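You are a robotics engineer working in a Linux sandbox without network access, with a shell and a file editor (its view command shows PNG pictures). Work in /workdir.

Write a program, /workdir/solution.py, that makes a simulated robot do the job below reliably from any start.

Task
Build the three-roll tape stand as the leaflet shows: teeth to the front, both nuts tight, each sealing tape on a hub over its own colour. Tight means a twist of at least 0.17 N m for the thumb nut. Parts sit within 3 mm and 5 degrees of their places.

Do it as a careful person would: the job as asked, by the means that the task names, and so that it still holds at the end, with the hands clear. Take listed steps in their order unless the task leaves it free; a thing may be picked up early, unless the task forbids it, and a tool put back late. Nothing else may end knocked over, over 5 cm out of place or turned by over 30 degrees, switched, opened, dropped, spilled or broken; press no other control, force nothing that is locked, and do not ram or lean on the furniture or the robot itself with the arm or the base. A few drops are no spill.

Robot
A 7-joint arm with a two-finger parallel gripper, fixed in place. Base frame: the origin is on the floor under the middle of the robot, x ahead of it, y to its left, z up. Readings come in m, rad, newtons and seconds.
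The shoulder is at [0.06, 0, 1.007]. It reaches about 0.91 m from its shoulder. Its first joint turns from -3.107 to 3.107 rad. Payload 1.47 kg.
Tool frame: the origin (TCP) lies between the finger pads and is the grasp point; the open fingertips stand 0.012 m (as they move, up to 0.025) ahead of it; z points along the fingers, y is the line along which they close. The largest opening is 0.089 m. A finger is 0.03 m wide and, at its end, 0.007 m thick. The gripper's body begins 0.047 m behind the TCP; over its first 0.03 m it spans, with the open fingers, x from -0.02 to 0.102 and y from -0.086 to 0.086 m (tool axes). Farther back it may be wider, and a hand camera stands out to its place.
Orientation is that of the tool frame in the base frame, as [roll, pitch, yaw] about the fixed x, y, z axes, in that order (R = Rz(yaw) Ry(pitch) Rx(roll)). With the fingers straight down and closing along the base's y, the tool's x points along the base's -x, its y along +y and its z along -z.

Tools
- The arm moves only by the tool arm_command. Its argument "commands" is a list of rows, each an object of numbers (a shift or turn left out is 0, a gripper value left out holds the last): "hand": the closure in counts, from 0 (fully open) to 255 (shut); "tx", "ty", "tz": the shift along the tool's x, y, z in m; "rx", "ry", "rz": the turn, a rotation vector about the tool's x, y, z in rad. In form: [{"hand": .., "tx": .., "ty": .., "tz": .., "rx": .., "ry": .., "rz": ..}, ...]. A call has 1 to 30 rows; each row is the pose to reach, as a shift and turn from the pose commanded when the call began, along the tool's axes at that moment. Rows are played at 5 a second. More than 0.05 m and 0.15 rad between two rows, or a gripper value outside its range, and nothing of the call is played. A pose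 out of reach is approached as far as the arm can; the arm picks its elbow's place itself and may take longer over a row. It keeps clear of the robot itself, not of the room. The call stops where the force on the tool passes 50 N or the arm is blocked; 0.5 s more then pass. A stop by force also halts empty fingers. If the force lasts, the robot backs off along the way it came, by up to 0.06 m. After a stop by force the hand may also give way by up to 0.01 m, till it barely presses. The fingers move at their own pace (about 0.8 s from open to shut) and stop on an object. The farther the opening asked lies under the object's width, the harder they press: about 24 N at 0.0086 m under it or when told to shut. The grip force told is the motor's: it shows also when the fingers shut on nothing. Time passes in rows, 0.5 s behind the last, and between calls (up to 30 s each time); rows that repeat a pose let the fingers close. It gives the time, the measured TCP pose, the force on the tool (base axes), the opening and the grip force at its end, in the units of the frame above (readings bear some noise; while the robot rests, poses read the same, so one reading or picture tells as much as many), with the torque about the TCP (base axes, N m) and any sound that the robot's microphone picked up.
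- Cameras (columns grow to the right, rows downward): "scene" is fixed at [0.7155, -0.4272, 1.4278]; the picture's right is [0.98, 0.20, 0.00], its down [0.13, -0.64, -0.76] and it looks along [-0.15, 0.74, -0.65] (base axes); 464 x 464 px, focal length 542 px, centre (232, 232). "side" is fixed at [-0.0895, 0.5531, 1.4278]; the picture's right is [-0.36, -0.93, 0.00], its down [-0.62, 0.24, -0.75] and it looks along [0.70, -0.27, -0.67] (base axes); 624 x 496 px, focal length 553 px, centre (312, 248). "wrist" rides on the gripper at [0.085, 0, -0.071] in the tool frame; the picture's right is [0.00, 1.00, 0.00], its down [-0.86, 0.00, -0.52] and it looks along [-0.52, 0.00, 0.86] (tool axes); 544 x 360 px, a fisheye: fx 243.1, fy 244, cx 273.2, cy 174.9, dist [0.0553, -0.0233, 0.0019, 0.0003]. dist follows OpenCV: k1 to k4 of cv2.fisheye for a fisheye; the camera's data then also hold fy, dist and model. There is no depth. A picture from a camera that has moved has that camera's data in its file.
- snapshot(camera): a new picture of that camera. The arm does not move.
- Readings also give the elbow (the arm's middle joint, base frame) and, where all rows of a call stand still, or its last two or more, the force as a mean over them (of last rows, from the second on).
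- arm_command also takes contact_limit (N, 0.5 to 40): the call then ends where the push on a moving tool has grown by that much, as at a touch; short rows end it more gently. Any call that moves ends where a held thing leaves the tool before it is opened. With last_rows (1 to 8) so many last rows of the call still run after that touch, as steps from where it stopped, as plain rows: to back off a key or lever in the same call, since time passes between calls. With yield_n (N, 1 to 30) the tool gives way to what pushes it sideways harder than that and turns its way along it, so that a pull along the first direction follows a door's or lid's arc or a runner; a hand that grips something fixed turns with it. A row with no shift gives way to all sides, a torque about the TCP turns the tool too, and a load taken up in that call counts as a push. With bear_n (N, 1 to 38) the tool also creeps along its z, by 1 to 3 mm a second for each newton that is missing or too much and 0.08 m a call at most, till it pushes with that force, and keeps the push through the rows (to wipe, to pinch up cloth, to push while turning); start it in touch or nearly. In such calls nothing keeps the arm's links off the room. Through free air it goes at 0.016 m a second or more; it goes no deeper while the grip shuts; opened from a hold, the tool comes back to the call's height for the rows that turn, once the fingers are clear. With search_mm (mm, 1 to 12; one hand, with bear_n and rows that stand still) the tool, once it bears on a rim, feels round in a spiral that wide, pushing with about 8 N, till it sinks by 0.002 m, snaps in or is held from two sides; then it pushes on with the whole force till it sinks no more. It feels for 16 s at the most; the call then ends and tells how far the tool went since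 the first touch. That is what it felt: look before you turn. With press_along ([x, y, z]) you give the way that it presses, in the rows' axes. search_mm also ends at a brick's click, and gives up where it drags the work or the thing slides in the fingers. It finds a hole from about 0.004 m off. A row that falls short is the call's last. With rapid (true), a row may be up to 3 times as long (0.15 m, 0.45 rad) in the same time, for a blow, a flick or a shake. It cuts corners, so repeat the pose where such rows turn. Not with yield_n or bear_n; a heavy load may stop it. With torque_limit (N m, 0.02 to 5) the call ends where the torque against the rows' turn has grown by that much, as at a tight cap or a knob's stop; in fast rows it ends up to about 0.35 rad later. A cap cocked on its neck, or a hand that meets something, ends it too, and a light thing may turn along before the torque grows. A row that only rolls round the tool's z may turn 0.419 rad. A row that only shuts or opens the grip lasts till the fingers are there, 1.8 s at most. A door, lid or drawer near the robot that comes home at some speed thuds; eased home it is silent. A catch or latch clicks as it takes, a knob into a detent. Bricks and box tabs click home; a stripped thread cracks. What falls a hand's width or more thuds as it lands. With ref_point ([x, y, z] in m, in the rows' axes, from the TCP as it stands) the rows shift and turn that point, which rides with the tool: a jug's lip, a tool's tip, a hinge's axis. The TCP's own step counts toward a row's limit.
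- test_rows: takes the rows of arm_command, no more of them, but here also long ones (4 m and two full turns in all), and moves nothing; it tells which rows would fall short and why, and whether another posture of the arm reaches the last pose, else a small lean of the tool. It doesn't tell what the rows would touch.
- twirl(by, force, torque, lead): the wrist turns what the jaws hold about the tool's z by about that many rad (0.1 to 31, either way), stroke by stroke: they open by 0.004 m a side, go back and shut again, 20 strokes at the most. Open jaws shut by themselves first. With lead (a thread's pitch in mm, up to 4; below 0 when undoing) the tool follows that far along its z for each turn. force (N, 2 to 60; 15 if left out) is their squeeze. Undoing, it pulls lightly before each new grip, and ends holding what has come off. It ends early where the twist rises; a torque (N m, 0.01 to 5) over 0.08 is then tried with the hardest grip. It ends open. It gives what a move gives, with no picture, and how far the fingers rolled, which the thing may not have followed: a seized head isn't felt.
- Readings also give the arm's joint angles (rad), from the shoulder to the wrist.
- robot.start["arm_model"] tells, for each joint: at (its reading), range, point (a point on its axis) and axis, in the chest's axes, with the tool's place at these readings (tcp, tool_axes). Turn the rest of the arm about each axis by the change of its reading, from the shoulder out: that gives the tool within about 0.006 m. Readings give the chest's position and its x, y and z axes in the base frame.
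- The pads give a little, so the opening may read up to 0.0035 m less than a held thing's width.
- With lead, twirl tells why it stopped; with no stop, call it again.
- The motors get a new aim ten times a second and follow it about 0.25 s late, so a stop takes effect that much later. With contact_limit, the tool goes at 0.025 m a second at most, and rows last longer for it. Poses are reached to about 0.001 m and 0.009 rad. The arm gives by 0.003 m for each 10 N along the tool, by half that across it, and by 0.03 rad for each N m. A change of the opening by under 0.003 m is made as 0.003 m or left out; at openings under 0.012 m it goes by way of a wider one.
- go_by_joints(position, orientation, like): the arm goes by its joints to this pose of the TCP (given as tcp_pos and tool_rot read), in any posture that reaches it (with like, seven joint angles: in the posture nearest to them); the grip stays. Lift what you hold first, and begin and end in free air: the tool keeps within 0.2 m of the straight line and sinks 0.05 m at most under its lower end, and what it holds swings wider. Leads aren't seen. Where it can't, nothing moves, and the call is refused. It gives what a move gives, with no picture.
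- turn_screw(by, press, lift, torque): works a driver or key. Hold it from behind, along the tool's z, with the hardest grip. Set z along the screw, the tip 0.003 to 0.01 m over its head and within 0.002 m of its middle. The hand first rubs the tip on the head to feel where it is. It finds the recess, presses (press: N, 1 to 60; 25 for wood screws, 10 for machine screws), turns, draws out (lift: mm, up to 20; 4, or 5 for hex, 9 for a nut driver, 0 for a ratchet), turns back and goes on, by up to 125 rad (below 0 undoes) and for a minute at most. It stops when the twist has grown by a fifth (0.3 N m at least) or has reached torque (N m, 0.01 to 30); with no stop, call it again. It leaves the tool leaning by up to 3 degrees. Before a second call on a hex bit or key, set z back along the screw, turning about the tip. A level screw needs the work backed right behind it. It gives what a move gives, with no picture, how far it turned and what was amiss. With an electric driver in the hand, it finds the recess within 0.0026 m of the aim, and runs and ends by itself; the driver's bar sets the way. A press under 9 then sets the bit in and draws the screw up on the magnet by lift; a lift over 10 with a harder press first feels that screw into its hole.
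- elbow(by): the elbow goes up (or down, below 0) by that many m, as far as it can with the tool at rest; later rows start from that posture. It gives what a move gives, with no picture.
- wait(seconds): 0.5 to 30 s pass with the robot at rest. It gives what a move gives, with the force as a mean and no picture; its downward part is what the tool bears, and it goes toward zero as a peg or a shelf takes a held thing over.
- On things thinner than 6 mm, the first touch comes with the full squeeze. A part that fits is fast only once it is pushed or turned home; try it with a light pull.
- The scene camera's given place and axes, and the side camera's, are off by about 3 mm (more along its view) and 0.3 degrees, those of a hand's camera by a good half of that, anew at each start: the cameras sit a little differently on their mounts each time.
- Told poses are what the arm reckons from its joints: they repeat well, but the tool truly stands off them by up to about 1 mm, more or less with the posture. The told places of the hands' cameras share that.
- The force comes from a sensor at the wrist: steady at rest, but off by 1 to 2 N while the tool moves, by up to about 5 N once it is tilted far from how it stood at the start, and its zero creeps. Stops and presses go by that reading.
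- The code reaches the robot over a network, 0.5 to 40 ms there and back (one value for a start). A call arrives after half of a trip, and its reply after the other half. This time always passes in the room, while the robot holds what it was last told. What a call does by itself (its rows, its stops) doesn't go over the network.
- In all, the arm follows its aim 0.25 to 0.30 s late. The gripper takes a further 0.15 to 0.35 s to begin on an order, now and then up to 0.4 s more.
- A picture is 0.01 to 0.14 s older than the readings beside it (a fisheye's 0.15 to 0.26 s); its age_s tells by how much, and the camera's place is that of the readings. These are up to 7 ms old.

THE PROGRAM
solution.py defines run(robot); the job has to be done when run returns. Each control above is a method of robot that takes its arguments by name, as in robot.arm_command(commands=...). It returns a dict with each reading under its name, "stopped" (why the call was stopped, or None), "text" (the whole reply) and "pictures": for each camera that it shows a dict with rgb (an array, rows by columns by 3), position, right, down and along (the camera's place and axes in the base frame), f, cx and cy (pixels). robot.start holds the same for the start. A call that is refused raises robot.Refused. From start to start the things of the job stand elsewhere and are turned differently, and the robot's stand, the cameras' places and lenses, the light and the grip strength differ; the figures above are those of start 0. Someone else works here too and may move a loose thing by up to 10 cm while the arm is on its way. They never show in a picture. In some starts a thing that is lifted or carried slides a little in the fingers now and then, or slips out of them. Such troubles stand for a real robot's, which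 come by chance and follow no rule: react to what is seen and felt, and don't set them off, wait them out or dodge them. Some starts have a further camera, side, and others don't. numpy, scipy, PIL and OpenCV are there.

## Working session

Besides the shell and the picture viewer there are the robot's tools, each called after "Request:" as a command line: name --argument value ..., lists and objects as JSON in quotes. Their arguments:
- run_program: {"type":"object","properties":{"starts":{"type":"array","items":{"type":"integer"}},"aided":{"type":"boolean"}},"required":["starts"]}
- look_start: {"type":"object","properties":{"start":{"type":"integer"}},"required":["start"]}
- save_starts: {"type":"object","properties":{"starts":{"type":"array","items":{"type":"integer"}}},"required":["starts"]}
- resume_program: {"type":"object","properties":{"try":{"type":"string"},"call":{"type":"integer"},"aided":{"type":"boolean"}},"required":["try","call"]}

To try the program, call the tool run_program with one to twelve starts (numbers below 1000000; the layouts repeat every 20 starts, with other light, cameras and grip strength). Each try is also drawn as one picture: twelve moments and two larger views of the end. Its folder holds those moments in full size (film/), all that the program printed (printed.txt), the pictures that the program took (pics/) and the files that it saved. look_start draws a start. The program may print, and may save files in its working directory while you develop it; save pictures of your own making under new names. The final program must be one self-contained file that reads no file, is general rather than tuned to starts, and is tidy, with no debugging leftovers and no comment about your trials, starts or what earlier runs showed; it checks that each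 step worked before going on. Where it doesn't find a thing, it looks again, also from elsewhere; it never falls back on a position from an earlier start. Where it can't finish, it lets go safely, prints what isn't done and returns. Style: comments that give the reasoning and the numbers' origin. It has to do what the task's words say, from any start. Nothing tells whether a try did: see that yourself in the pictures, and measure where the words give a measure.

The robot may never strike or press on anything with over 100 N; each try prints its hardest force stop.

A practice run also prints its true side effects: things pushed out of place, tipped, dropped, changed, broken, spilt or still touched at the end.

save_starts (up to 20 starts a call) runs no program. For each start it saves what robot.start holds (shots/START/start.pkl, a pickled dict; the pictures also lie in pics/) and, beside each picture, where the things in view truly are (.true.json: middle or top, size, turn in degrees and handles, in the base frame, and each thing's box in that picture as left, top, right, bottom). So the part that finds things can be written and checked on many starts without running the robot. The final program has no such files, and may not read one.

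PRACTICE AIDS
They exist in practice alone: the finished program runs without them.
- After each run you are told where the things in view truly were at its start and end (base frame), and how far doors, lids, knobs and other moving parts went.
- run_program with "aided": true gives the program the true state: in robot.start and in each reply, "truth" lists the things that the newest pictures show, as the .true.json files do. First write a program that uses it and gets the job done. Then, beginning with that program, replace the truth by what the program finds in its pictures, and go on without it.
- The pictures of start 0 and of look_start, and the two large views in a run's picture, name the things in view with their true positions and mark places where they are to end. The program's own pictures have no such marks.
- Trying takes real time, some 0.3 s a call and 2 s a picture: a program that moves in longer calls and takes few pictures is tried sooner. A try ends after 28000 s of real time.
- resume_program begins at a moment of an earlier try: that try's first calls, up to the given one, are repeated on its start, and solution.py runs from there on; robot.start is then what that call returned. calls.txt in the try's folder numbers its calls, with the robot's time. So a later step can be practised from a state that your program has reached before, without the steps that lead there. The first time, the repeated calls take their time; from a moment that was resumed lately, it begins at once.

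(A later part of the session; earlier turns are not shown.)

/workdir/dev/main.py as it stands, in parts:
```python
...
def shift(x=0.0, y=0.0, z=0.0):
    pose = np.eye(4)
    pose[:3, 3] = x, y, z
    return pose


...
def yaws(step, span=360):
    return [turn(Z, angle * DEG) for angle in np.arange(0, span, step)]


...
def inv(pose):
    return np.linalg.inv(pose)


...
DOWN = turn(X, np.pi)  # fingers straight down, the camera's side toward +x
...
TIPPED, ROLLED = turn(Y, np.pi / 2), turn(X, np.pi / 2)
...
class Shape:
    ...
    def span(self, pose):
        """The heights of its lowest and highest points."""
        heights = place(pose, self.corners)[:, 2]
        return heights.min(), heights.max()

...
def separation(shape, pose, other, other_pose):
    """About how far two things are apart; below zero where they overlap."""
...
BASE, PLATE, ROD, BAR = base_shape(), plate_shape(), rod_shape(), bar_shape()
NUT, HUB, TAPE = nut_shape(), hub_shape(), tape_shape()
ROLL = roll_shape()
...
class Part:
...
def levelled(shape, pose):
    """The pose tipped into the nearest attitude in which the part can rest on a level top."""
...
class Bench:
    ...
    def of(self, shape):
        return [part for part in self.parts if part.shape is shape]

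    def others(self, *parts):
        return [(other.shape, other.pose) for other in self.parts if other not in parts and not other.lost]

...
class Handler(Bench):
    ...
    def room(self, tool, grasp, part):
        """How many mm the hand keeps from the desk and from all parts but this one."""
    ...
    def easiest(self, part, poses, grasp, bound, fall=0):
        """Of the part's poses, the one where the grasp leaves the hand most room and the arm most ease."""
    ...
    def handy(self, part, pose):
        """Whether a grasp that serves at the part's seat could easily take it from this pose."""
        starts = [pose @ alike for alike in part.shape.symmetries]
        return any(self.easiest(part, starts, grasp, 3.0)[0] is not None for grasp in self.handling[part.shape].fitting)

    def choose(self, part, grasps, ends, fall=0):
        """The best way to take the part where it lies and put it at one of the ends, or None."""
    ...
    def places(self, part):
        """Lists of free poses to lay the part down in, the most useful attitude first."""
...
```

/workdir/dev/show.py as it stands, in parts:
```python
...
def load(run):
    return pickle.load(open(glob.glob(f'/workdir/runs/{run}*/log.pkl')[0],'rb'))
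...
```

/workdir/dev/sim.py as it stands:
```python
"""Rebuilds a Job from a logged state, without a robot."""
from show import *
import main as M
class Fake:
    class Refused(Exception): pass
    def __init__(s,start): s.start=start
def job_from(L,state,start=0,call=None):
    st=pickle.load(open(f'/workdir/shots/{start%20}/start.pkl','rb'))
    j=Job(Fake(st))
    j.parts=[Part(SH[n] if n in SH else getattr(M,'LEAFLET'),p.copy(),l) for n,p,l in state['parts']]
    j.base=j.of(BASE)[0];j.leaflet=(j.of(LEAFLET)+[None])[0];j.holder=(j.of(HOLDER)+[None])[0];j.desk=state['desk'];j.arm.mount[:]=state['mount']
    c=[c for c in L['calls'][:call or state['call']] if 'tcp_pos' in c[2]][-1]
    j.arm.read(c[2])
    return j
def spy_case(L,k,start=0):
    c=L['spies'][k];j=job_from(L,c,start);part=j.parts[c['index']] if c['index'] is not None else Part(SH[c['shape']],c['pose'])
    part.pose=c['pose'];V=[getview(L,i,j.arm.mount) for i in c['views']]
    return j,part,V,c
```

View /workdir/v/a.png

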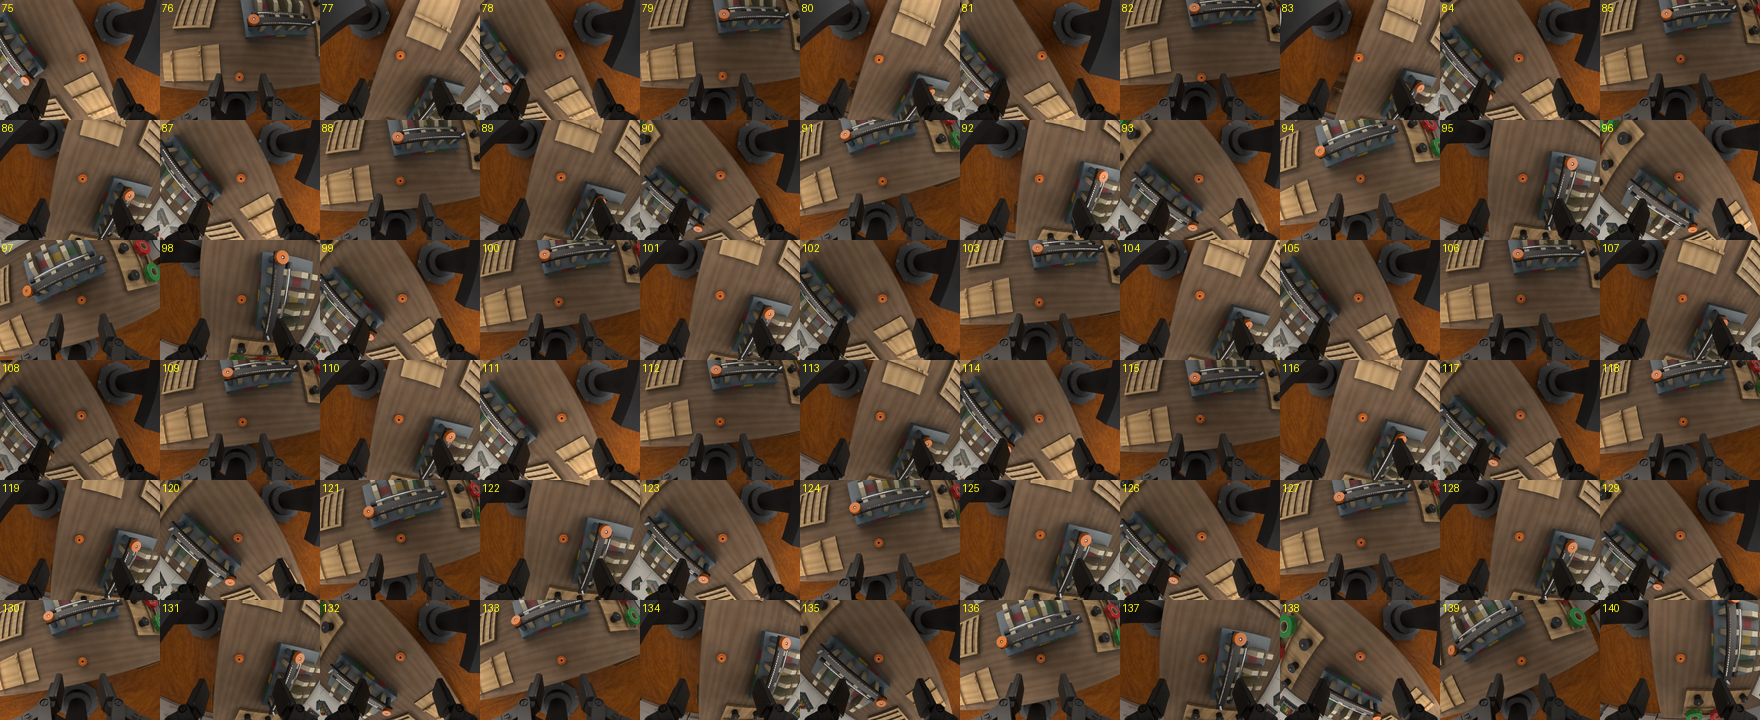

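```bash
cd /workdir/dev; cat > t30.py <<'EOF'
from sim import *
import time,glob
def at_nut(run,start):
    L=pickle.load(open(f'/workdir/runs/{run}/log.pkl','rb'))
    for st in L['states']:
        j=job_from(L,st,start)
        if len([n for n in j.of(NUT) if n.pose[2,3]>790])==1 and not any(p.lost for p in j.parts): return j
if __name__=='__main__':
    j=at_nut('032_start77',17)
    nut=[n for n in j.of(NUT) if n.pose[2,3]<790][0]
    nut.pose=shift(380,220,j.desk+7)@DOWN
    H=j.handling[NUT]
    for ends in j.places(nut):
        t=time.time();w=j.choose(nut,H.turning,ends)
        print(len(ends),{tuple(e[:3,3].round().tolist()) for e in ends},w and w.grasp.cost,time.time()-t)
    starts=[nut.pose@a for a in NUT.symmetries]
    tip=shift(420,180,j.desk+11.5)
    for g in H.turning:
        a=j.easiest(nut,starts,g,30)[1];b=j.easiest(nut,[tip@y@TIPPED for y in yaws(30)],g,30)[1]
        ra=j.room(starts[0]@g.pose,g,nut);rb=j.room(tip@TIPPED@g.pose,g,nut)
        if (starts[0]@g.pose)[2,2]<-.37 and (TIPPED@g.pose)[2,2]<-.37: print(round(g.cost,2),round(np.degrees(np.arcsin((starts[0]@g.pose)[2,0]))),round(np.degrees(np.arcsin((TIPPED@g.pose)[2,0]))),round(a,1),round(b,1),round(ra,1),round(rb,1))
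EOF
python t30.py
```

```text
36 {(485.0, 143.0, 737.0), (445.0, 183.0, 737.0), (385.0, 223.0, 737.0)} None 2.732062578201294
36 {(485.0, 143.0, 737.0), (445.0, 183.0, 737.0), (385.0, 223.0, 737.0)} None 2.812466859817505
0 set() None 2.845001220703125
36 {(445.0, 183.0, 741.0), (385.0, 223.0, 741.0), (485.0, 143.0, 741.0)} None 2.8503971099853516
0.0 -60 30 30 30 -51.1 -6.4
0.33 -60 30 30 1.3 -55.1 0.6
0.33 -60 30 30 30 -43.0 -6.4
0.58 -60 30 30 1.8 -47.6 -0.3
0.71 -60 30 30 0.3 -56.8 6.7
0.71 -60 30 30 30 -36.9 -4.8
0.0 -45 45 30 30 -22.3 -7.6
0.33 -45 45 30 1.9 -24.5 0.2
0.33 -45 45 30 30 -14.6 -9.7
0.58 -45 45 30 30 -17.4 -2.6
0.71 -45 45 30 0.7 -24.5 6.6
0.71 -45 45 30 30 -8.2 -9.7
0.0 -30 60 30 30 -10.9 -7.5
0.33 -30 60 30 1.9 -10.9 0.6
0.33 -30 60 30 30 -3.9 -11.6
0.58 -30 60 30 30 -4.8 -4.0
0.71 -30 60 30 0.8 -9.3 6.7
0.71 -30 60 0.4 30 2.2 -13.2
```

```bash
cd /workdir/dev; cat > t31.py <<'EOF'
"""every part in every lie, in the open: does a chain of shunts end in a fitting grasp?"""
from sim import *
import sys,time
def stage(run,start):
    L=pickle.load(open(f'/workdir/runs/{run}/log.pkl','rb'))
    for st in L['states']:
        j=job_from(L,st,start)
        if len([n for n in j.of(NUT) if n.pose[2,3]>790])==1 and not any(p.lost for p in j.parts): return j
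def chain(j,part):
    out=[]
    for _ in range(5):
        sh=part.shape
        if sh in (TAPE,ROLL):
            if abs(part.pose[2,3]-j.desk-37)<3 and (sh is TAPE or part.pose[2,2]>.9): return out+['OK']
        elif j.handy(part,part.pose): return out+['OK']
        for ends in j.places(part):
            w=j.choose(part,j.handling[sh].turning,ends)
            if w: break
        else: return out+['STUCK']
        e=w.end;out.append('%s c%.1f'%(e[2,:3].round(1).tolist(),w.grasp.cost))
        if sh is BAR and .5<e[2,2]<.9: e=levelled(sh,e)
        if sh is NUT and .1<abs(e[2,2])<.5: e=levelled(sh,e)
        part.pose=shift(z=0 if sh in(TAPE,ROLL) else j.desk-sh.span(e)[0])@e
    return out+['LOOP']
run,start=sys.argv[1],int(sys.argv[2])
j=stage(run,start)
nut=[n for n in j.of(NUT) if n.pose[2,3]<790][0];j.parts.remove(nut)
for name in sys.argv[3:]:
    sh=getattr(M,name)
    part=Part(sh,shift(0,0,0));j.parts.append(part)
    gone=j.of(TAPE)[0] if sh in (TAPE,ROLL) else None
    if gone: j.parts.remove(gone)
    lies=list(sh.lies)+([DOWN] if sh in (ROLL,PLATE) else [])+([ROLLED,inv(ROLLED)] if sh is PLATE else [])
    at=shift(*nut.pose[:2,3],j.desk)
    for lie in lies:
        P=[at@shift(z=-sh.span(lie)[0])@y@lie for y in yaws(30)]
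        part.pose=max(P,key=lambda p:min(separation(sh,p,s,q) for s,q in j.others(part)))
        t=time.time();print(name,lie[2,:3].round(2).tolist(),chain(j,part),'%.0fs'%(time.time()-t),flush=True)
    j.parts.remove(part)
    if gone: j.parts.append(gone)
EOF
(python t31.py 032_start77 17 NUT HUB TAPE ROLL > /tmp/a.txt 2>&1 &  python t31.py 032_start77 17 PLATE BAR ROD > /tmp/b.txt 2>&1; wait); cat /tmp/a.txt /tmp/b.txt
```

```text
NUT [0.0, 0.0, 1.0] ['OK'] 0s
NUT [-1.0, 0.0, 0.0] ['[-1.0, 0.0, 0.0] c0.7', '[-1.0, 0.0, 0.0] c0.7', '[-1.0, 0.0, 0.0] c0.7', '[-1.0, 0.0, 0.0] c0.7', '[-1.0, 0.0, 0.0] c0.7', 'LOOP'] 70s
NUT [0.0, 0.0, -1.0] ['STUCK'] 23s
HUB [0.0, 0.0, 1.0] ['OK'] 0s
HUB [-0.99, 0.0, 0.14] ['OK'] 0s
HUB [-0.67, 0.0, 0.74] ['OK'] 0s
HUB [-0.45, 0.0, -0.89] ['[-1.0, 0.0, 0.1] c0.3', 'OK'] 7s
HUB [-0.0, 0.0, -1.0] ['STUCK'] 84s
TAPE [0.0, 0.0, 1.0] ['[0.0, 0.0, 1.0] c0.7', 'OK'] 9s
TAPE [-1.0, 0.0, 0.0] ['[0.0, 0.0, 1.0] c0.6', 'OK'] 12s
ROLL [0.0, 0.0, 1.0] ['[0.0, 0.0, 1.0] c0.3', 'OK'] 9s
ROLL [-1.0, 0.0, 0.0] ['[0.0, 0.0, 1.0] c0.6', 'OK'] 6s
ROLL [0.0, 0.0, -1.0] ['[-1.0, 0.0, 0.0] c0.0', '[0.0, 0.0, 1.0] c0.6', 'OK'] 102s
PLATE [0.0, 0.0, 1.0] ['OK'] 0s
PLATE [-1.0, 0.0, 0.0] ['[0.0, 1.0, 0.0] c0.7', 'OK'] 5s
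PLATE [1.0, 0.0, 0.0] ['[0.0, 1.0, 0.0] c0.7', 'OK'] 5s
PLATE [0.0, 0.0, -1.0] ['[0.0, 1.0, 0.0] c0.0', 'OK'] 8s
PLATE [0.0, 1.0, 0.0] ['[0.0, 0.0, 1.0] c0.0', 'OK'] 7s
PLATE [-0.0, -1.0, 0.0] ['[0.0, 0.0, 1.0] c0.3', 'OK'] 5s
BAR [0.0, 0.0, 1.0] ['OK'] 0s
BAR [0.0, 1.0, 0.0] ['STUCK'] 7s
BAR [-0.0, -1.0, 0.0] ['STUCK'] 3s
BAR [0.0, -0.29, -0.96] ['STUCK'] 0s
ROD [-1.0, 0.0, 0.0] ['OK'] 0s
```

```bash
cd /workdir; wc -l src/*.py; cat src/g_job.py
```

```text
   97 src/a_head.py
  339 src/b_shapes.py
  314 src/c_vision.py
  207 src/d_arm.py
  313 src/e_job.py
   69 src/f_grasps.py
  570 src/g_job.py
 1909 total


# ---------------------------------------------------------------- picking and placing

class Handler(Bench):
    def __init__(self, robot):
        super().__init__(robot)
        self.handling = handlings()
        self.grasp = None
        self.dice = np.random.default_rng(0)

    def room(self, tool, grasp, part):
        """How many mm the hand keeps from the desk and from all parts but this one."""
        hand = hand_shape(grasp.width, grasp.opening)
        room = hand.span(tool)[0] - self.desk
        for shape, pose in self.others(part):
            if room > -1:
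                room = min(room, separation(hand, tool, shape, pose))
        return room

    def roomy(self, part, poses, grasp, fall=0):
        """Those of the part's poses where the hand has room for this grasp, each with a cost for how tight it is."""
        for pose in poses:
            tool = pose @ grasp.pose
            # Leaning farther, the gripper's body lies on the desk; the closing line may tilt by 46 degrees.
            if tool[2, 2] < -np.cos(68 * DEG) and abs(tool[2, 1]) < 0.72:
                room = self.room(shift(z=fall) @ tool, grasp, part)
                if room > -1:  # the models are no finer than that
                    cost = max(10 - room, 0) / 20 + max(2 - room, 0) / 2 + 3 * abs(tool[2, 1])
                    yield cost + part.failures * self.dice.random(), pose  # not the same mistake again

    def easiest(self, part, poses, grasp, bound, fall=0):
        """Of the part's poses, the one where the grasp leaves the hand most room and the arm most ease."""
        best, least = None, bound
        for cost, pose in sorted(self.roomy(part, poses, grasp, fall), key=lambda entry: entry[0]):
            if cost < least:
                tool = pose @ grasp.pose
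                over = self.aloft(backed(tool, 65), part.shape.span(pose)[0] + 65)
                cost += self.arm.posture(over, [backed(tool, 65), tool], bound=least - cost)[1]
            if cost < least:
                best, least = pose, cost
        return best, least

    def handy(self, part, pose):
        """Whether a grasp that serves at the part's seat could easily take it from this pose."""
        starts = [pose @ alike for alike in part.shape.symmetries]
        return any(self.easiest(part, starts, grasp, 3.0)[0] is not None for grasp in self.handling[part.shape].fitting)

    def choose(self, part, grasps, ends, fall=0):
        """The best way to take the part where it lies and put it at one of the ends, or None."""
        starts = [part.pose @ alike for alike in part.shape.symmetries]
        best, least = None, 30.0
        for grasp in sorted(grasps, key=lambda grasp: grasp.cost):
            start, taking = self.easiest(part, starts, grasp, least - grasp.cost)
            if start is not None:
                end, putting = self.easiest(part, ends, grasp, least - grasp.cost - taking, fall)
                if end is not None:
                    best, least = Way(grasp, start, end), grasp.cost + taking + putting
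        return best

    def kit(self, *more):
        """The outline round the base, the holders and any further parts. What lies inside is sure to be desk."""
        things = [part for part in self.parts if part.shape in STANDING and part is not self.leaflet]
        return ConvexHull(np.vstack([place(part.pose, part.shape.corners)[:, :2] for part in (*things, *more)]))

    def places(self, part):
        """Lists of free poses to lay the part down in, the most useful attitude first."""
        if part.shape in (TAPE, ROLL):
            rails = [self.holder.pose @ pose for pose in RAIL_PLACES]
            yield [pose @ yaw @ flip for pose in rails if self.fits_in(part, shift(z=12) @ pose, 3)
                   for yaw in yaws(20) for flip in part.shape.flips]
        kit, spots = self.kit(), []
        for x, y in itertools.product(*map(np.arange, kit.min_bound, kit.max_bound, (20, 20))):
            reach = self.arm.reach(shift(x, y))
            if (kit.equations @ (x, y, 1)).max() < -30 and 300 < reach < 640:  # where the hand can lean any way
                room = self.clearance([(x, y, self.desk + 3)], part)
                spots.append((min(room, 80) - abs(reach - 450) / 10, shift(x, y, self.desk)))
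        chosen = []
        for _, pose in sorted(spots, key=lambda entry: -entry[0]):
            if len(chosen) < 3 and all(apart(pose, other) > 50 for other in chosen):
                chosen.append(pose)
        for rest in self.handling[part.shape].rests:
            poses = [at @ shift(z=-part.shape.span(rest)[0]) @ yaw @ rest for at in chosen for yaw in yaws(30)]
            poses = [pose for pose in poses if self.fits_in(part, pose, 8)]
            yield [pose for pose in poses if self.handy(part, pose)]
            yield poses

    def tool_for(self, pose):
        return pose @ inv(self.grip)

    def holds(self):
        """Whether the part is still between the fingers; if not, it counts as lost."""
        self.arm.rest()
        if self.held and self.arm.width < 0.35 * self.grasp.width:  # on the 8 mm rod they may read 4.5 mm
            self.held.pose = self.arm.pose @ self.grip
            self.held.lost, self.held = True, None
        return self.held is not None

    def regrip(self, view):
        """Refits the held part, which may have slid down between the pads and turned a little."""
        if not self.holds():
            raise Trouble("a part slipped out of the fingers")
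        part, held = self.held, view.tool @ self.grip
        axes = view.tool @ turn(Y, np.arctan2(-view.tool[2, 0], -view.tool[2, 2]))  # z is the way down
        fits = []
        for slid in (0, 3, 6, 9, 12, 15):
            spread = (1, 1, 2, 0.005, 0.04, 0.01) if slid else (0.5, 1, 0.5, 0.005, 0.01, 0.01)
            pose, support = refine([view], part.shape, shift(*slid * axes[:3, 2]) @ held, spread,
                                   reaches=(4, 4, 2.5, 1.5, 1.5), axes=axes)
            fits.append((support - (0.05 + 0.003 * slid if slid else 0), pose))  # a slide has to show clearly
        merit, pose = max(fits, key=lambda fit: fit[0])
        part.pose = pose if merit > 0.2 else held
        self.grip = inv(view.tool) @ part.pose

    def pick(self, part, way):
        arm, grasp = self.arm, way.grasp
        part.pose = way.start
        part.failures += 1
        self.go(backed(part.pose @ grasp.pose, 65), [part.pose @ grasp.pose], grasp.opening)
        first = self.look()
        self.track(part, [first], 5)
        arm.move(backed(part.pose @ grasp.pose, 28))
        second = self.look()
        self.track(part, [second], 3)
        self.track(part, [first, second])
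        part.lost = True  # until the fingers have it
        if arm.feel(part.pose @ grasp.pose, 6) > 4:
            raise Trouble(f"the fingers met something at the {part.shape.name}")
        arm.jaws(0)
        if not -5 < arm.width - grasp.width < 3:  # the pads give by up to 3.5 mm
            if arm.width < 2 and part.failures > 1:
                part.decoys.append(part.pose)
            arm.jaws(grasp.opening)
            raise Trouble(f"the fingers missed the {part.shape.name}")
        self.held, self.grasp, self.grip = part, grasp, inv(arm.pose) @ part.pose
        part.lost, part.failures, part.decoys = False, 0, []
        arm.move(backed(arm.aim, 15), 5)
        self.rise()
        self.regrip(self.look())

    def carry(self, end, above):
        """Brings the held part over its end pose."""
        last, goal = self.tool_for(end), self.tool_for(shift(z=above) @ end)
        if self.held.shape is ROLL and self.grip[2, 2] < -0.3:
            # The hub is loose in the roll, but with upright fingers its flange stays on top however the wrist spins.
            upright = spot(goal) @ turn(Z, heading(goal)) @ DOWN
            if self.arm.posture(self.aloft(upright), [goal, last])[1] < 30:
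                self.rise()
                self.arm.travel(self.aloft(upright), [goal, last], self.aloft)
                return self.arm.move(goal)
        self.go(goal, [last])

    def let_go(self):
        part, arm = self.held, self.arm
        part.pose, part.lost = arm.pose @ self.grip, True  # until it has been seen at rest
        arm.jaws(self.grasp.width + self.handling[part.shape].release)
        self.held = None
        arm.move(backed(arm.aim, 20), 10)
        arm.move(shift(z=30) @ arm.aim)

    def lay(self, end):
        self.carry(end, 25)
        self.regrip(self.look())
        self.arm.move(self.tool_for(shift(z=10) @ end), 10)
        self.arm.feel(self.tool_for(shift(z=-2) @ end), 3)
        part = self.held
        self.let_go()
        part.pose = end

    def shunt(self, part):
        """Lays the part down in the open, in an attitude from which it can be fitted or turned further."""
        for ends in self.places(part):
            way = self.choose(part, self.handling[part.shape].turning, ends)
            if way:
                self.pick(part, way)
                self.lay(way.end)
                return True
        return False

    def exits(self, part):
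        """Level ways along which the part could slide, as headings and lengths; the most freeing first."""
        shape, others, kit, ways = part.shape, self.others(part), self.kit(part), []
        flat = levelled(shape, part.pose)
        flat = shift(z=self.desk - shape.span(flat)[0]) @ flat

        def gaps(pose):
            return np.array([separation(shape, pose, other, at) for other, at in others])

        least = gaps(part.pose).clip(max=0) - 2
        long = flat[:3, np.ptp(shape.corners, axis=0).argmax()]
        for angle in np.arange(0, 360, 10) * DEG:
            yaw = turn(Z, np.arctan2(long[1], long[0]) + angle)
            step = SAME
            for length in range(20, 181, 20):
                steps = (shift(*place(yaw, (20, aside, 0))) @ step for aside in (0, -3, 3))  # what it grazes guides it
                step = next((step for step in steps if (gaps(step @ part.pose) > least).all()), None)
                if step is None:
                    break
                end = step @ flat @ shift(*shape.corners.mean(0))
                astray = max((kit.equations @ (*end[:2, 3], 1)).max() - 10, 0) + max(self.arm.reach(end) - 660, 0)
                askew = np.sin(2 * angle) ** 2  # pushed at a corner, it only swings aside
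                cost = length / 10 + astray / 3 + 30 * askew - min(gaps(step @ flat).min(), 25)
                ways.append((cost + 10 * part.failures * self.dice.random(), yaw, length))
        return [way[1:] for way in sorted(ways, key=lambda way: way[0])]

    def stroke(self, part, yaw, length):
        """The tool's first and last pose to push the part along that way with shut fingertips, or None."""
        hand, middle = hand_shape(0, 0), place(part.pose, part.shape.corners.mean(0))
        line = shift(*middle[:2], self.desk) @ yaw
        # The tips go just over the desk, a holder or the base; much over the part's middle they would ride over it.
        heights = [height for height in (3, 8, 17, 27, 40) if self.desk + height < middle[2] + 4]
        # Their flat side steers best, their edge fits into more gaps, and a leaning hand reaches farther.
        holds = [(0, 90), (0, 270), (0, 0), (0, 180), (30, 90), (30, 270), (30, 180)]
        for (lean, spin), height in itertools.product(holds, heights):
            tips = pinch(0, shift(z=height) @ turn(Z, spin * DEG), lean, 0, (15 - lean / 2, 0), 0)
            tools = {x: line @ shift(x) @ tips.pose for x in range(-140, 201, 5)}
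            touch = next((x for x in range(-130, 1, 5) if separation(hand, tools[x], part.shape, part.pose) < -1), None)
            if touch is not None:
                first, last = tools[touch - 10], tools[touch + length]
                if (all(self.room(tools[x], tips, part) > 1 for x in range(touch - 10, touch + length + 1, 10))
                        and self.arm.posture(self.aloft(first), [first, last], bound=10)[1] < 10):
                    return first, last
        return None

    def rake(self, part):
        """Pushes a part that no grasp can take out into the open."""
        arm = self.arm
        for yaw, length in self.exits(part)[:60]:
            stroke = self.stroke(part, yaw, length)
            if stroke:
                first, last = stroke
                self.go(shift(z=45) @ first, stroke, 0)
                part.lost, part.failures = True, part.failures + 1
                if arm.feel(first, 3) < 4:
                    pushed = max(length - arm.feel(last, 5), 0)
                    part.pose = shift(*pushed * yaw[:3, 0]) @ part.pose
                    arm.anchor()
                    arm.move(shift(*-4 * yaw[:3, 0]) @ arm.aim)
                arm.move(shift(z=45) @ arm.aim)
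                return True
        return False

    def set_aside(self):
        """Lays down what the fingers hold, as it is held."""
        part = self.held
        grasp = self.grasp._replace(pose=inv(self.grip))
        for ends in self.places(part):
            end, _ = self.easiest(part, ends, grasp, 30.0, fall=4)
            if end is not None:
                return self.lay(end)
        self.arm.feel(shift(z=self.desk - part.shape.span(self.arm.pose @ self.grip)[0]) @ self.arm.pose)
        self.let_go()

    def offer(self, target, seat):
        """Lines the held part up over its seat by what the camera sees and lowers it. Tells if it got there."""
        arm, handling = self.arm, self.handling[self.held.shape]
        self.carry(target.pose @ seat, handling.looks[0])
        for height in handling.looks[1:]:
            view = self.look()
            self.regrip(view)
            self.track(target, [view], 2 if target is self.base else 4)
            arm.move(self.tool_for(shift(z=height) @ target.pose @ seat), 15)
        goal = self.tool_for(target.pose @ seat)
        arm.feel(shift(z=-1.5) @ goal)
        if not handling.fall and arm.pose[2, 3] - goal[2, 3] > 2 and self.holds():
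            arm.play([arm.aim] * 3, bear_n=6, search_mm=3, press_along=(-arm.pose[2, :3]).tolist())
            arm.anchor()
        return arm.pose[2, 3] - goal[2, 3] < max(handling.fall, 2.5)

    def bring(self, parts, target, seats):
        """Takes one of the parts to one of the seats on the target or, if no grasp serves for that, a step nearer."""
        for group in ([part for part in parts if part.strayed], parts):
            for move in (lambda part: self.transfer(part, target, seats), self.shunt, self.rake):
                if any(map(move, group)):
                    return
        for part in parts:
            part.lost = True  # a fresh look may show more room
        raise Trouble(f"the {parts[0].shape.name} can't be taken where it lies")

    def transfer(self, part, target, seats):
        handling = self.handling[part.shape]
        way = seats and self.choose(part, handling.fitting, [target.pose @ seat for seat in seats], handling.fall or 2)
        if not way:
            return False
        seat = inv(target.pose) @ way.end
        self.pick(part, way)
        # A part can turn unseen about the fingers' closing line, so later tries aim beside the seat, across that line.
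        # For a roll the first of them goes to the left, away from where its flange catches on a plate.
        across = np.cross((seat @ way.grasp.pose)[:3, 1], Z)
        for aside in (0, 0, 1.7, -1.7, 3.4, -3.4):
            try:
                if self.offer(target, shift(*aside * across) @ seat):
                    break
            except Trouble:
                if not (target.lost and self.holds()):
                    raise
                self.find(target)
        else:
            for twin in self.of(part.shape):  # one of them may be in the seat already
                twin.lost = twin is not part and twin not in self.riders(self.base)
            raise Trouble(f"the {part.shape.name} doesn't go in")
        self.let_go()
        self.confirm(part, target, seat)
        return True

    def confirm(self, part, target, seat):
        """Looks whether the part sits; unless it clearly does, it stays lost, to be looked at from all round."""
        view = self.look()
        part.pose = target.pose @ seat
        self.track(target, [view])
        part.pose = target.pose @ seat
        self.stays(part, [view])


# ---------------------------------------------------------------- the job

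NUT_SEATS = [shift(x, STUD_Y, POST_TOP + 15) for x in (-STUD_X, STUD_X)]  # on the 8 mm bar
THREAD = 5.3  # a nut slips down its stud till this far over its seat; the pitch is 0.8 mm
# The flange goes to the right, with the tape and flange together centred in the bay.
ROLL_SEATS = [shift(x - 0.75, AXLE_Y, AXLE_Z) @ TIPPED for x in BAYS]

Step = namedtuple("Step", "name parts action")


class Job(Handler):
    def __init__(self, robot):
        super().__init__(robot)
        self.tapes = []      # from the left bay to the right
        self.inspected = False

    def match_colours(self, patches, views):
        """Pairs tapes and patches so that their hues agree best."""
        face = 22 * Shape.spokes(Z, 24) + 12 * Z
        tapes = self.of(TAPE)
        tints = {tape: unit(sum(view.tint(place(tape.pose, face)) for view in views)) for tape in tapes}
        self.tapes = max(itertools.permutations(tapes),
                         key=lambda order: sum(tints[tape] @ unit(patch) for tape, patch in zip(order, patches)))

    def draw_base(self):
        """Draws the base nearer if the wrist would have to go beyond 690 mm; it reaches 724."""
        arm, base = self.arm, self.base
        # The wrist is over the studs, and 135 mm to the right of a roll, for which the hand leans.
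        spots = [(x, STUD_Y, 0) for x in (-STUD_X, STUD_X)] + [(SLOTS[0], 0, 0), (BAYS[2] + 135, AXLE_Y, 0)]

        def farthest(pose):
            return np.linalg.norm((place(pose, spots) - arm.shoulder)[:, :2], axis=1).max()

        if farthest(base.pose) < 690 or self.riders(base):
            return False
        points = np.vstack([place(pose, shape.points) for shape, pose in self.others(base)])
        points[:, 2] = self.desk + 10

        def cost(step):
            pose = base.pose @ nudge(step)
            return (np.hypot(*step[:2]) + 100 * abs(step[5])
                    + 5 * max(35 - BASE.clearance(place(inv(pose), points)), 0))

        ticks = range(-120, 121, 15)
        steps = [(x, y, 0, 0, 0, yaw * DEG) for x in ticks for y in ticks for yaw in range(-45, 46, 15)]
        goal = base.pose @ nudge(min((step for step in steps if farthest(base.pose @ nudge(step)) < 680), key=cost))
        # The fingers go into the two middle slots and take the 29 mm between them.
        grasps = [pinch(lean / 20, shift(z=BASE_TOP) @ turn(Z, yaw * DEG), lean, 29, (15, 6 - lean / 4), 6)
                  for yaw in (90, -90) for lean in (0, 10)]
        way = self.choose(base, grasps, [goal])
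        if not way:
            raise Trouble("the base is out of reach")
        grasp = way.grasp.pose
        self.go(shift(z=70) @ base.pose @ grasp, [base.pose @ grasp, goal @ grasp], 35)
        self.track(base, [self.look()], 5)
        arm.move(shift(z=15) @ base.pose @ grasp)
        base.lost = True  # it twists in the fingers by several degrees, so it has to be found anew
        if arm.feel(base.pose @ grasp) > 3:
            raise Trouble("the fingers missed the base's slots")
        arm.jaws(0)
        try:
            # At 18 N the base is over the payload, so it slides on the desk; the arm lags under the drag.
            arm.move(goal @ grasp, 6, within=25)
        finally:
            arm.anchor()
            base.pose = arm.pose @ inv(grasp)
            base.pose = shift(*base.pose[:2, 3], self.desk) @ turn(Z, heading(base.pose))
            arm.jaws(35)
        arm.move(shift(z=70) @ arm.aim)
        return True

    def tighten(self, nut, seat):
        """Runs the nut down its thread, then turns on in steps till the wrist reads a clear excess of twist."""
        arm, base = self.arm, self.base

        def tool(yaw):
            # The fingertips stay just over the bar's blade, where they cover 5.5 mm of the seated nut.
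            return spot(base.pose @ seat) @ turn(Z, yaw) @ pinch(0, shift(z=7), 0, 24, (15, 5.5)).pose

        outward = arm.azimuth(nut.pose)
        yaw = outward + min(np.arange(-180, 180, 30) * DEG,
                            key=lambda angle: arm.posture(tool(outward + angle))[1] + abs(angle) / 3)
        self.go(shift(z=35) @ tool(yaw), [tool(yaw)], 36)
        view = self.look()
        self.track(base, [view])
        self.track(nut, [view])
        nut.lost = True
        if arm.feel(tool(yaw)) > 3:
            raise Trouble("the fingers met something at the thumb nut")
        for part in self.of(PLATE) + self.of(BAR):
            part.fast = True
        # Six turns seat the nut. The hand creeps up by as much as 1 mm a stroke, so it is set anew after each turn.
        for _ in range(12):
            arm.read(arm.robot.twirl(by=6.3, torque=0.2, lead=0.8))
            seated = "twist" in (arm.stopped or "")
            if arm.width < 30:
                arm.jaws(36)
            arm.anchor()
            arm.move(tool(heading(arm.pose)), 3)
            if seated:
                break
        twists = [0.0]
        if seated:
            zero = arm.torque[2]
            arm.jaws(0)
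            # The twist grows by about 0.03 N m a step and reads to 0.02; it dips if the pads ride over a
            # corner of the nut, and they slip near 0.35.
            while len(twists) < 17 and min(twists[-2:]) < 0.24:
                arm.play([arm.aim @ turn(Z, 0.025 * k) for k in (1, 2, 3)])
                twists.append(arm.torque[2] - zero)
        arm.jaws(34)
        arm.move(shift(z=45) @ arm.aim)
        nut.tight = max(twists) > 0.21  # the task's 0.17 N m and twice what the reading errs
        self.confirm(nut, base, seat)

    def fit_roll(self, tape, seat):
        """One move toward the tape's seat: onto the rails, then a hub into it, then both into the stand."""
        if tape.shape is ROLL:
            return self.bring([tape], self.base, [seat] if tape.pose[2, 2] > 0.9 else [])
        # Only on the rails, 25 mm high, has the hub's axle room under the tape.
        if abs(tape.pose[2, 2]) < 0.995 or abs(tape.pose[2, 3] - self.desk - 37) > 3:
            return self.bring([tape], self.holder, [])
        hubs = sorted(self.of(HUB), key=lambda hub: apart(hub.pose, tape.pose))
        lost = next((hub for hub in hubs if hub.lost), None)
        if lost:
            self.find_tape(tape)
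            return tape.shape is TAPE and self.find(lost)
        tape.pose = spot(tape.pose)
        self.bring(hubs, tape, yaws(20))
        for hub in hubs:
            if not hub.lost and sits(HUB, hub.pose, tape.pose):
                self.parts.remove(hub)
                tape.shape = ROLL

    def find_tape(self, tape):
        """Finds a tape and, if a hub is missing, sees whether that is in it."""
        last = tape.pose
        if tape.shape is ROLL:
            self.parts.append(Part(HUB, last, lost=True))
        tape.shape = TAPE
        views = self.find(tape)
        hub = next((hub for hub in reversed(self.of(HUB)) if hub.lost), None)

        def support(shape, pose):
            return refine(views, shape, pose, (0.5, 0.5, 0.5, 0.01, 0.01, 0.01), self.others(tape), (2.5, 1.5))[1]

        # A flange hides the core's edge and adds its own. On a level top it stands 8 mm proud.
        fits = [(max(support(roll_shape(proud), pose) for proud in (0, 4, 8)) + 0.02 * pose[:3, 2] @ last[:3, 2], pose)
                for pose in (tape.pose, tape.pose @ DOWN) if pose[2, 2] > -0.3]
        merit, pose = max(fits, key=lambda fit: fit[0])
        # The faces of a tape on its rim may not show; it keeps its hub till it is seen lying flat without one.
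        if hub and merit + 0.1 * (pose[2, 2] < 0.5) > support(TAPE, tape.pose):
            self.parts.remove(hub)
            tape.shape, tape.pose = ROLL, spun(ROLL, pose)
        elif hub and apart(hub.pose, last) < 1:
            hub.pose = tape.pose

    def inspect(self):
        """Looks the stand over from all round; what doesn't show where it should counts as lost."""
        views = self.circle(self.base.pose, 140)
        self.track(self.base, views)
        for part in self.riders(self.base):
            self.stays(part, views)
        self.inspected = True

    def sitting(self, shape, seat):
        return next((part for part in self.of(shape)
                     if not part.lost and sits(shape, part.pose, self.base.pose @ seat)), None)

    def on_stud(self, seat):
        """The nut on this seat's stud and its height over the seat. It may be on the thread, so it is never pulled."""
        for nut in self.of(NUT):
            x, y, height = place(inv(self.base.pose @ seat), nut.pose[:3, 3])
            if not nut.lost and np.hypot(x, y) < 6 and -5 < height < THREAD + 4:
                return nut, height
        return None, 0

    def progress(self):
        """The leaflet's steps that aren't done, in order; and the parts that are in their seats."""
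        steps, seated = [], []

        def fit(shape, seats):
            free = [part for part in self.of(shape) if part not in seated]
            self.bring(free, self.base, seats)

        rod_seats = [shift(0, ROD_Y, ROD_Z) @ yaw @ TIPPED for yaw in yaws(180)]
        for shape, seats in [*((PLATE, [shift(x, 0, SLOT_FLOOR)]) for x in SLOTS),
                             (ROD, rod_seats), (BAR, [shift(0, STUD_Y, POST_TOP)])]:
            seated.append(self.sitting(shape, seats[0]))
            if not seated[-1]:
                steps.append(Step(f"fitting a {shape.name}", self.of(shape), functools.partial(fit, shape, seats)))
        for seat in NUT_SEATS:
            nut, height = self.on_stud(seat)
            seated.append(nut)
            if not nut:
                seats = [shift(z=THREAD) @ seat @ yaw for yaw in yaws(30)]
                steps.append(Step("fitting a thumb nut", self.of(NUT), functools.partial(fit, NUT, seats)))
            elif not nut.tight or height > 2.5:
                steps.append(Step("tightening a thumb nut", [], functools.partial(self.tighten, nut, seat)))
        for tape, seat in zip(self.tapes, ROLL_SEATS):
            if tape is self.sitting(ROLL, seat):
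                seated.append(tape)
            else:
                steps.append(Step("fitting a roll of tape", [tape], functools.partial(self.fit_roll, tape, seat)))
        return steps, seated

    def advance(self):
        """Makes one move toward the finished stand. Returns False once there is none left."""
        if self.holds():
            self.set_aside()
        # A hub may be hidden under its tape, so it is searched for only once that is on the rails.
        lost = next((part for part in self.parts if part.lost and part.shape is not HUB), None)
        steps, seated = self.progress()
        if lost in self.tapes:
            self.find_tape(lost)
        elif lost:
            self.find(lost)
        elif steps:
            self.inspected = False
            litter = [part for part in self.riders(self.base) if part not in seated + steps[0].parts]
            if not self.draw_base() and not any(map(self.shunt, litter)):
                steps[0].action()
        elif self.inspected:
            return False
        else:
            self.inspect()
        return True

    def build(self):
        self.match_colours(*self.survey())
        troubles = 0
        for _ in range(150):  # 18 moves if all goes well
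            try:
                if not self.advance():
                    return
            except (Trouble, self.arm.robot.Refused) as trouble:
                print(f"Trying again: {trouble}")
                troubles += 1
                if troubles > 25:
                    break


def run(robot):
    job = Job(robot)
    try:
        job.build()
    except (Trouble, robot.Refused) as trouble:
        print(f"Giving up: {trouble}")
    try:
        if job.holds():
            job.set_aside()
        job.rise()
    except (Trouble, robot.Refused) as trouble:
        print(f"The hand could not be cleared: {trouble}")
    left = [step.name for step in job.progress()[0]] if job.tapes else ["everything"]
    print("Not done: " + ", ".join(left) if left else "The tape stand is built.")
```

```bash
cd /workdir; cat src/f_grasps.py; cat dev/t31.py
```

```text
# ---------------------------------------------------------------- how each part is handled

Grasp = namedtuple("Grasp", "cost pose width opening")  # the tool's pose in the part's frame
Way = namedtuple("Way", "grasp start end")              # the part's poses as taken and as put

# fitting: grasps that serve at its seat. turning: any others, to lay it down in one of the `rests`.
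# looks: heights over the seat, the first for the approach. fall: from how high it drops in by itself,
# or 0 if it has to be guided all the way. release: how far the fingers have room to open there.
Handling = namedtuple("Handling", "fitting turning rests looks fall release")


def pinch(cost, at, lean, width, inset, play=14):
    """Pads that take a thing `width` thick at the origin of `at`, closing along that frame's y.

    The camera's side faces its x and rises with `lean`. The origin lies `inset` mm inside the
    pads: from the side edge away from the camera (15 is the middle), and from their tip.
    """
    pose = at @ DOWN @ turn(Y, lean * DEG) @ shift(15 - inset[0], 0, inset[1] - tip_reach(width))
    return Grasp(cost, pose, width, width + play)


def all_round(shape, at, width):
    """Grasps from every direction about one closing line; shallow ones cost more."""
    grasps = [pinch(1 - min(side, 30 - side, tip) / 12, at @ face, lean, width, (side, tip), 9)
              for face in ([SAME] if shape.round else [SAME, ABOUT]) for lean in range(0, 360, 15)
              for side, tip in ((15, 12), (8, 8), (22, 8), (15, 5), (3.5, 3.5), (26.5, 3.5))]
    return [grasp for grasp in grasps if separation(BODY, grasp.pose, shape, SAME) > 5]


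def handlings():
    across = turn(Z, np.pi / 2)
    # A pad is 30 mm wide and so is a bay: between the plates, only the corner of a leaning pad has room.
    plate = [pinch(abs(lean) / 20, shift(0, 2, 42) @ across @ face, lean, 12, (15, 14))
             for face in (SAME, ABOUT) for lean in (0, 12, 24, 45, 58)]
    rod = [pinch(cost + abs(x) / 42, inv(TIPPED) @ shift(x), lean, 8, inset, 12) for x in BAYS
           for cost, lean, inset in ((0, 45, (7.5, 7.5)), (1.2, 45, (4.2, 4.2)), (1.4, 15, (7, 4.2)))]
    bar = [pinch(cost, shift(z=4) @ face, lean, 20, inset) for face in (SAME, ABOUT)
           for cost, lean, inset in ((0, 25, (11, 4.8)), (0.6, 0, (15, 2.5)), (1.5, 45, (2, 2)))]
    nut = [pinch(0, SAME, 0, 24, (15, 4), 16)]
    # A hub is taken by its flange, since the barrel has to enter the tape's core.
    hub = [pinch(abs(lean - 30) / 30 + (12 - depth) / 8, shift(z=12.75), lean, 31,
                 (depth * np.sin(lean * DEG) + (1 if lean > 0 else 29), depth * np.cos(lean * DEG)))
           for lean in (30, 45, 60, -30) for depth in (12, 7)]
    # A roll turns by a right angle in the hand, which can lean 60 degrees one way and, for the
    # camera, 30 the other. The pads' corner that ends lowest goes 9 mm past the roll's axis.
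    roll = [pinch((17 - height) / -10 + 1, shift(9, 0, height), 60, 58, (30, 0), 12) for height in (7, 10, 13, 16)]
    # A tape that stands on its rim in a tight place is taken by its faces, outside the hub's flange.
    faces = [pinch(1.5, inv(TIPPED) @ shift(z=29) @ across @ face, lean, 24, (15, tip), 9)
             for face in (SAME, ABOUT) for lean in (0, 25) for tip in (10, 6)]
    on_end = [ROLLED, inv(ROLLED)]
    aslant = [turn(X, side * 46 * DEG) for side in (-1, 1)]  # a bar on its side falls flat from there
    return {
        PLATE: Handling(plate, all_round(PLATE, shift(0, 2, 30) @ across, 12)
                        + all_round(PLATE, shift(0, 9, 28) @ ROLLED @ turn(Y, np.pi / 2), 56),
                        [SAME, *on_end, TIPPED, inv(TIPPED)], (45, 14, 11), 0, 12),
        ROD: Handling(rod, [grasp for x in (-50, -25, 0, 25, 50) for grasp in
                            (pinch(abs(x) / 30 + (12 - tip) / 10, inv(TIPPED) @ shift(x), lean, 8, (15, tip))
                             for lean in (0, 25) for tip in (12, 5.5, 2))],
                      [TIPPED], (45, 28, 19), 12.5, 8),
        BAR: Handling(bar, all_round(BAR, shift(z=4), 20) + all_round(BAR, shift(0, 3, 4) @ ROLLED, 8),
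                      [SAME, *aslant], (50, 25, 22), 0, 7),
        NUT: Handling(nut, all_round(NUT, SAME, 24), [SAME, TIPPED], (40, 12, 9), 0, 10),
        HUB: Handling(hub, all_round(HUB, shift(z=-2), 24) + all_round(HUB, shift(z=12.75), 31),
                      [HUB.lies[1], SAME], (55, 38, 27), 17, 9),
        TAPE: Handling([], all_round(TAPE, SAME, 58) + faces, [SAME, TIPPED], (), 0, 10),
        ROLL: Handling(roll, all_round(ROLL, SAME, 58) + faces, [SAME, TIPPED], (55, 40, 22), 16, 8),
    }
"""every part in every lie, in the open: does a chain of shunts end in a fitting grasp?"""
from sim import *
import sys,time
def stage(run,start):
    L=pickle.load(open(f'/workdir/runs/{run}/log.pkl','rb'))
    for st in L['states']:
        j=job_from(L,st,start)
        if len([n for n in j.of(NUT) if n.pose[2,3]>790])==1 and not any(p.lost for p in j.parts): return j
def chain(j,part):
    out=[]
    for _ in range(5):
        sh=part.shape
        if sh in (TAPE,ROLL):
            if abs(part.pose[2,3]-j.desk-37)<3 and (sh is TAPE or part.pose[2,2]>.9): return out+['OK']
        elif j.handy(part,part.pose): return out+['OK']
        for ends in j.places(part):
            w=j.choose(part,j.handling[sh].turning,ends)
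            if w: break
        else: return out+['STUCK']
        e=w.end;out.append('%s c%.1f'%(e[2,:3].round(1).tolist(),w.grasp.cost))
        if sh is BAR and .5<e[2,2]<.9: e=levelled(sh,e)
        if sh is NUT and .1<abs(e[2,2])<.5: e=levelled(sh,e)
        part.pose=shift(z=0 if sh in(TAPE,ROLL) else j.desk-sh.span(e)[0])@e
    return out+['LOOP']
run,start=sys.argv[1],int(sys.argv[2])
j=stage(run,start)
nut=[n for n in j.of(NUT) if n.pose[2,3]<790][0];j.parts.remove(nut)
for name in sys.argv[3:]:
    sh=getattr(M,name)
    part=Part(sh,shift(0,0,0));j.parts.append(part)
    gone=j.of(TAPE)[0] if sh in (TAPE,ROLL) else None
    if gone: j.parts.remove(gone)
    lies=list(sh.lies)+([DOWN] if sh in (ROLL,PLATE) else [])+([ROLLED,inv(ROLLED)] if sh is PLATE else [])
    at=shift(*nut.pose[:2,3],j.desk)
    for lie in lies:
        P=[at@shift(z=-sh.span(lie)[0])@y@lie for y in yaws(30)]
        part.pose=max(P,key=lambda p:min(separation(sh,p,s,q) for s,q in j.others(part)))
        t=time.time();print(name,lie[2,:3].round(2).tolist(),chain(j,part),'%.0fs'%(time.time()-t),flush=True)
    j.parts.remove(part)
    if gone: j.parts.append(gone)
```

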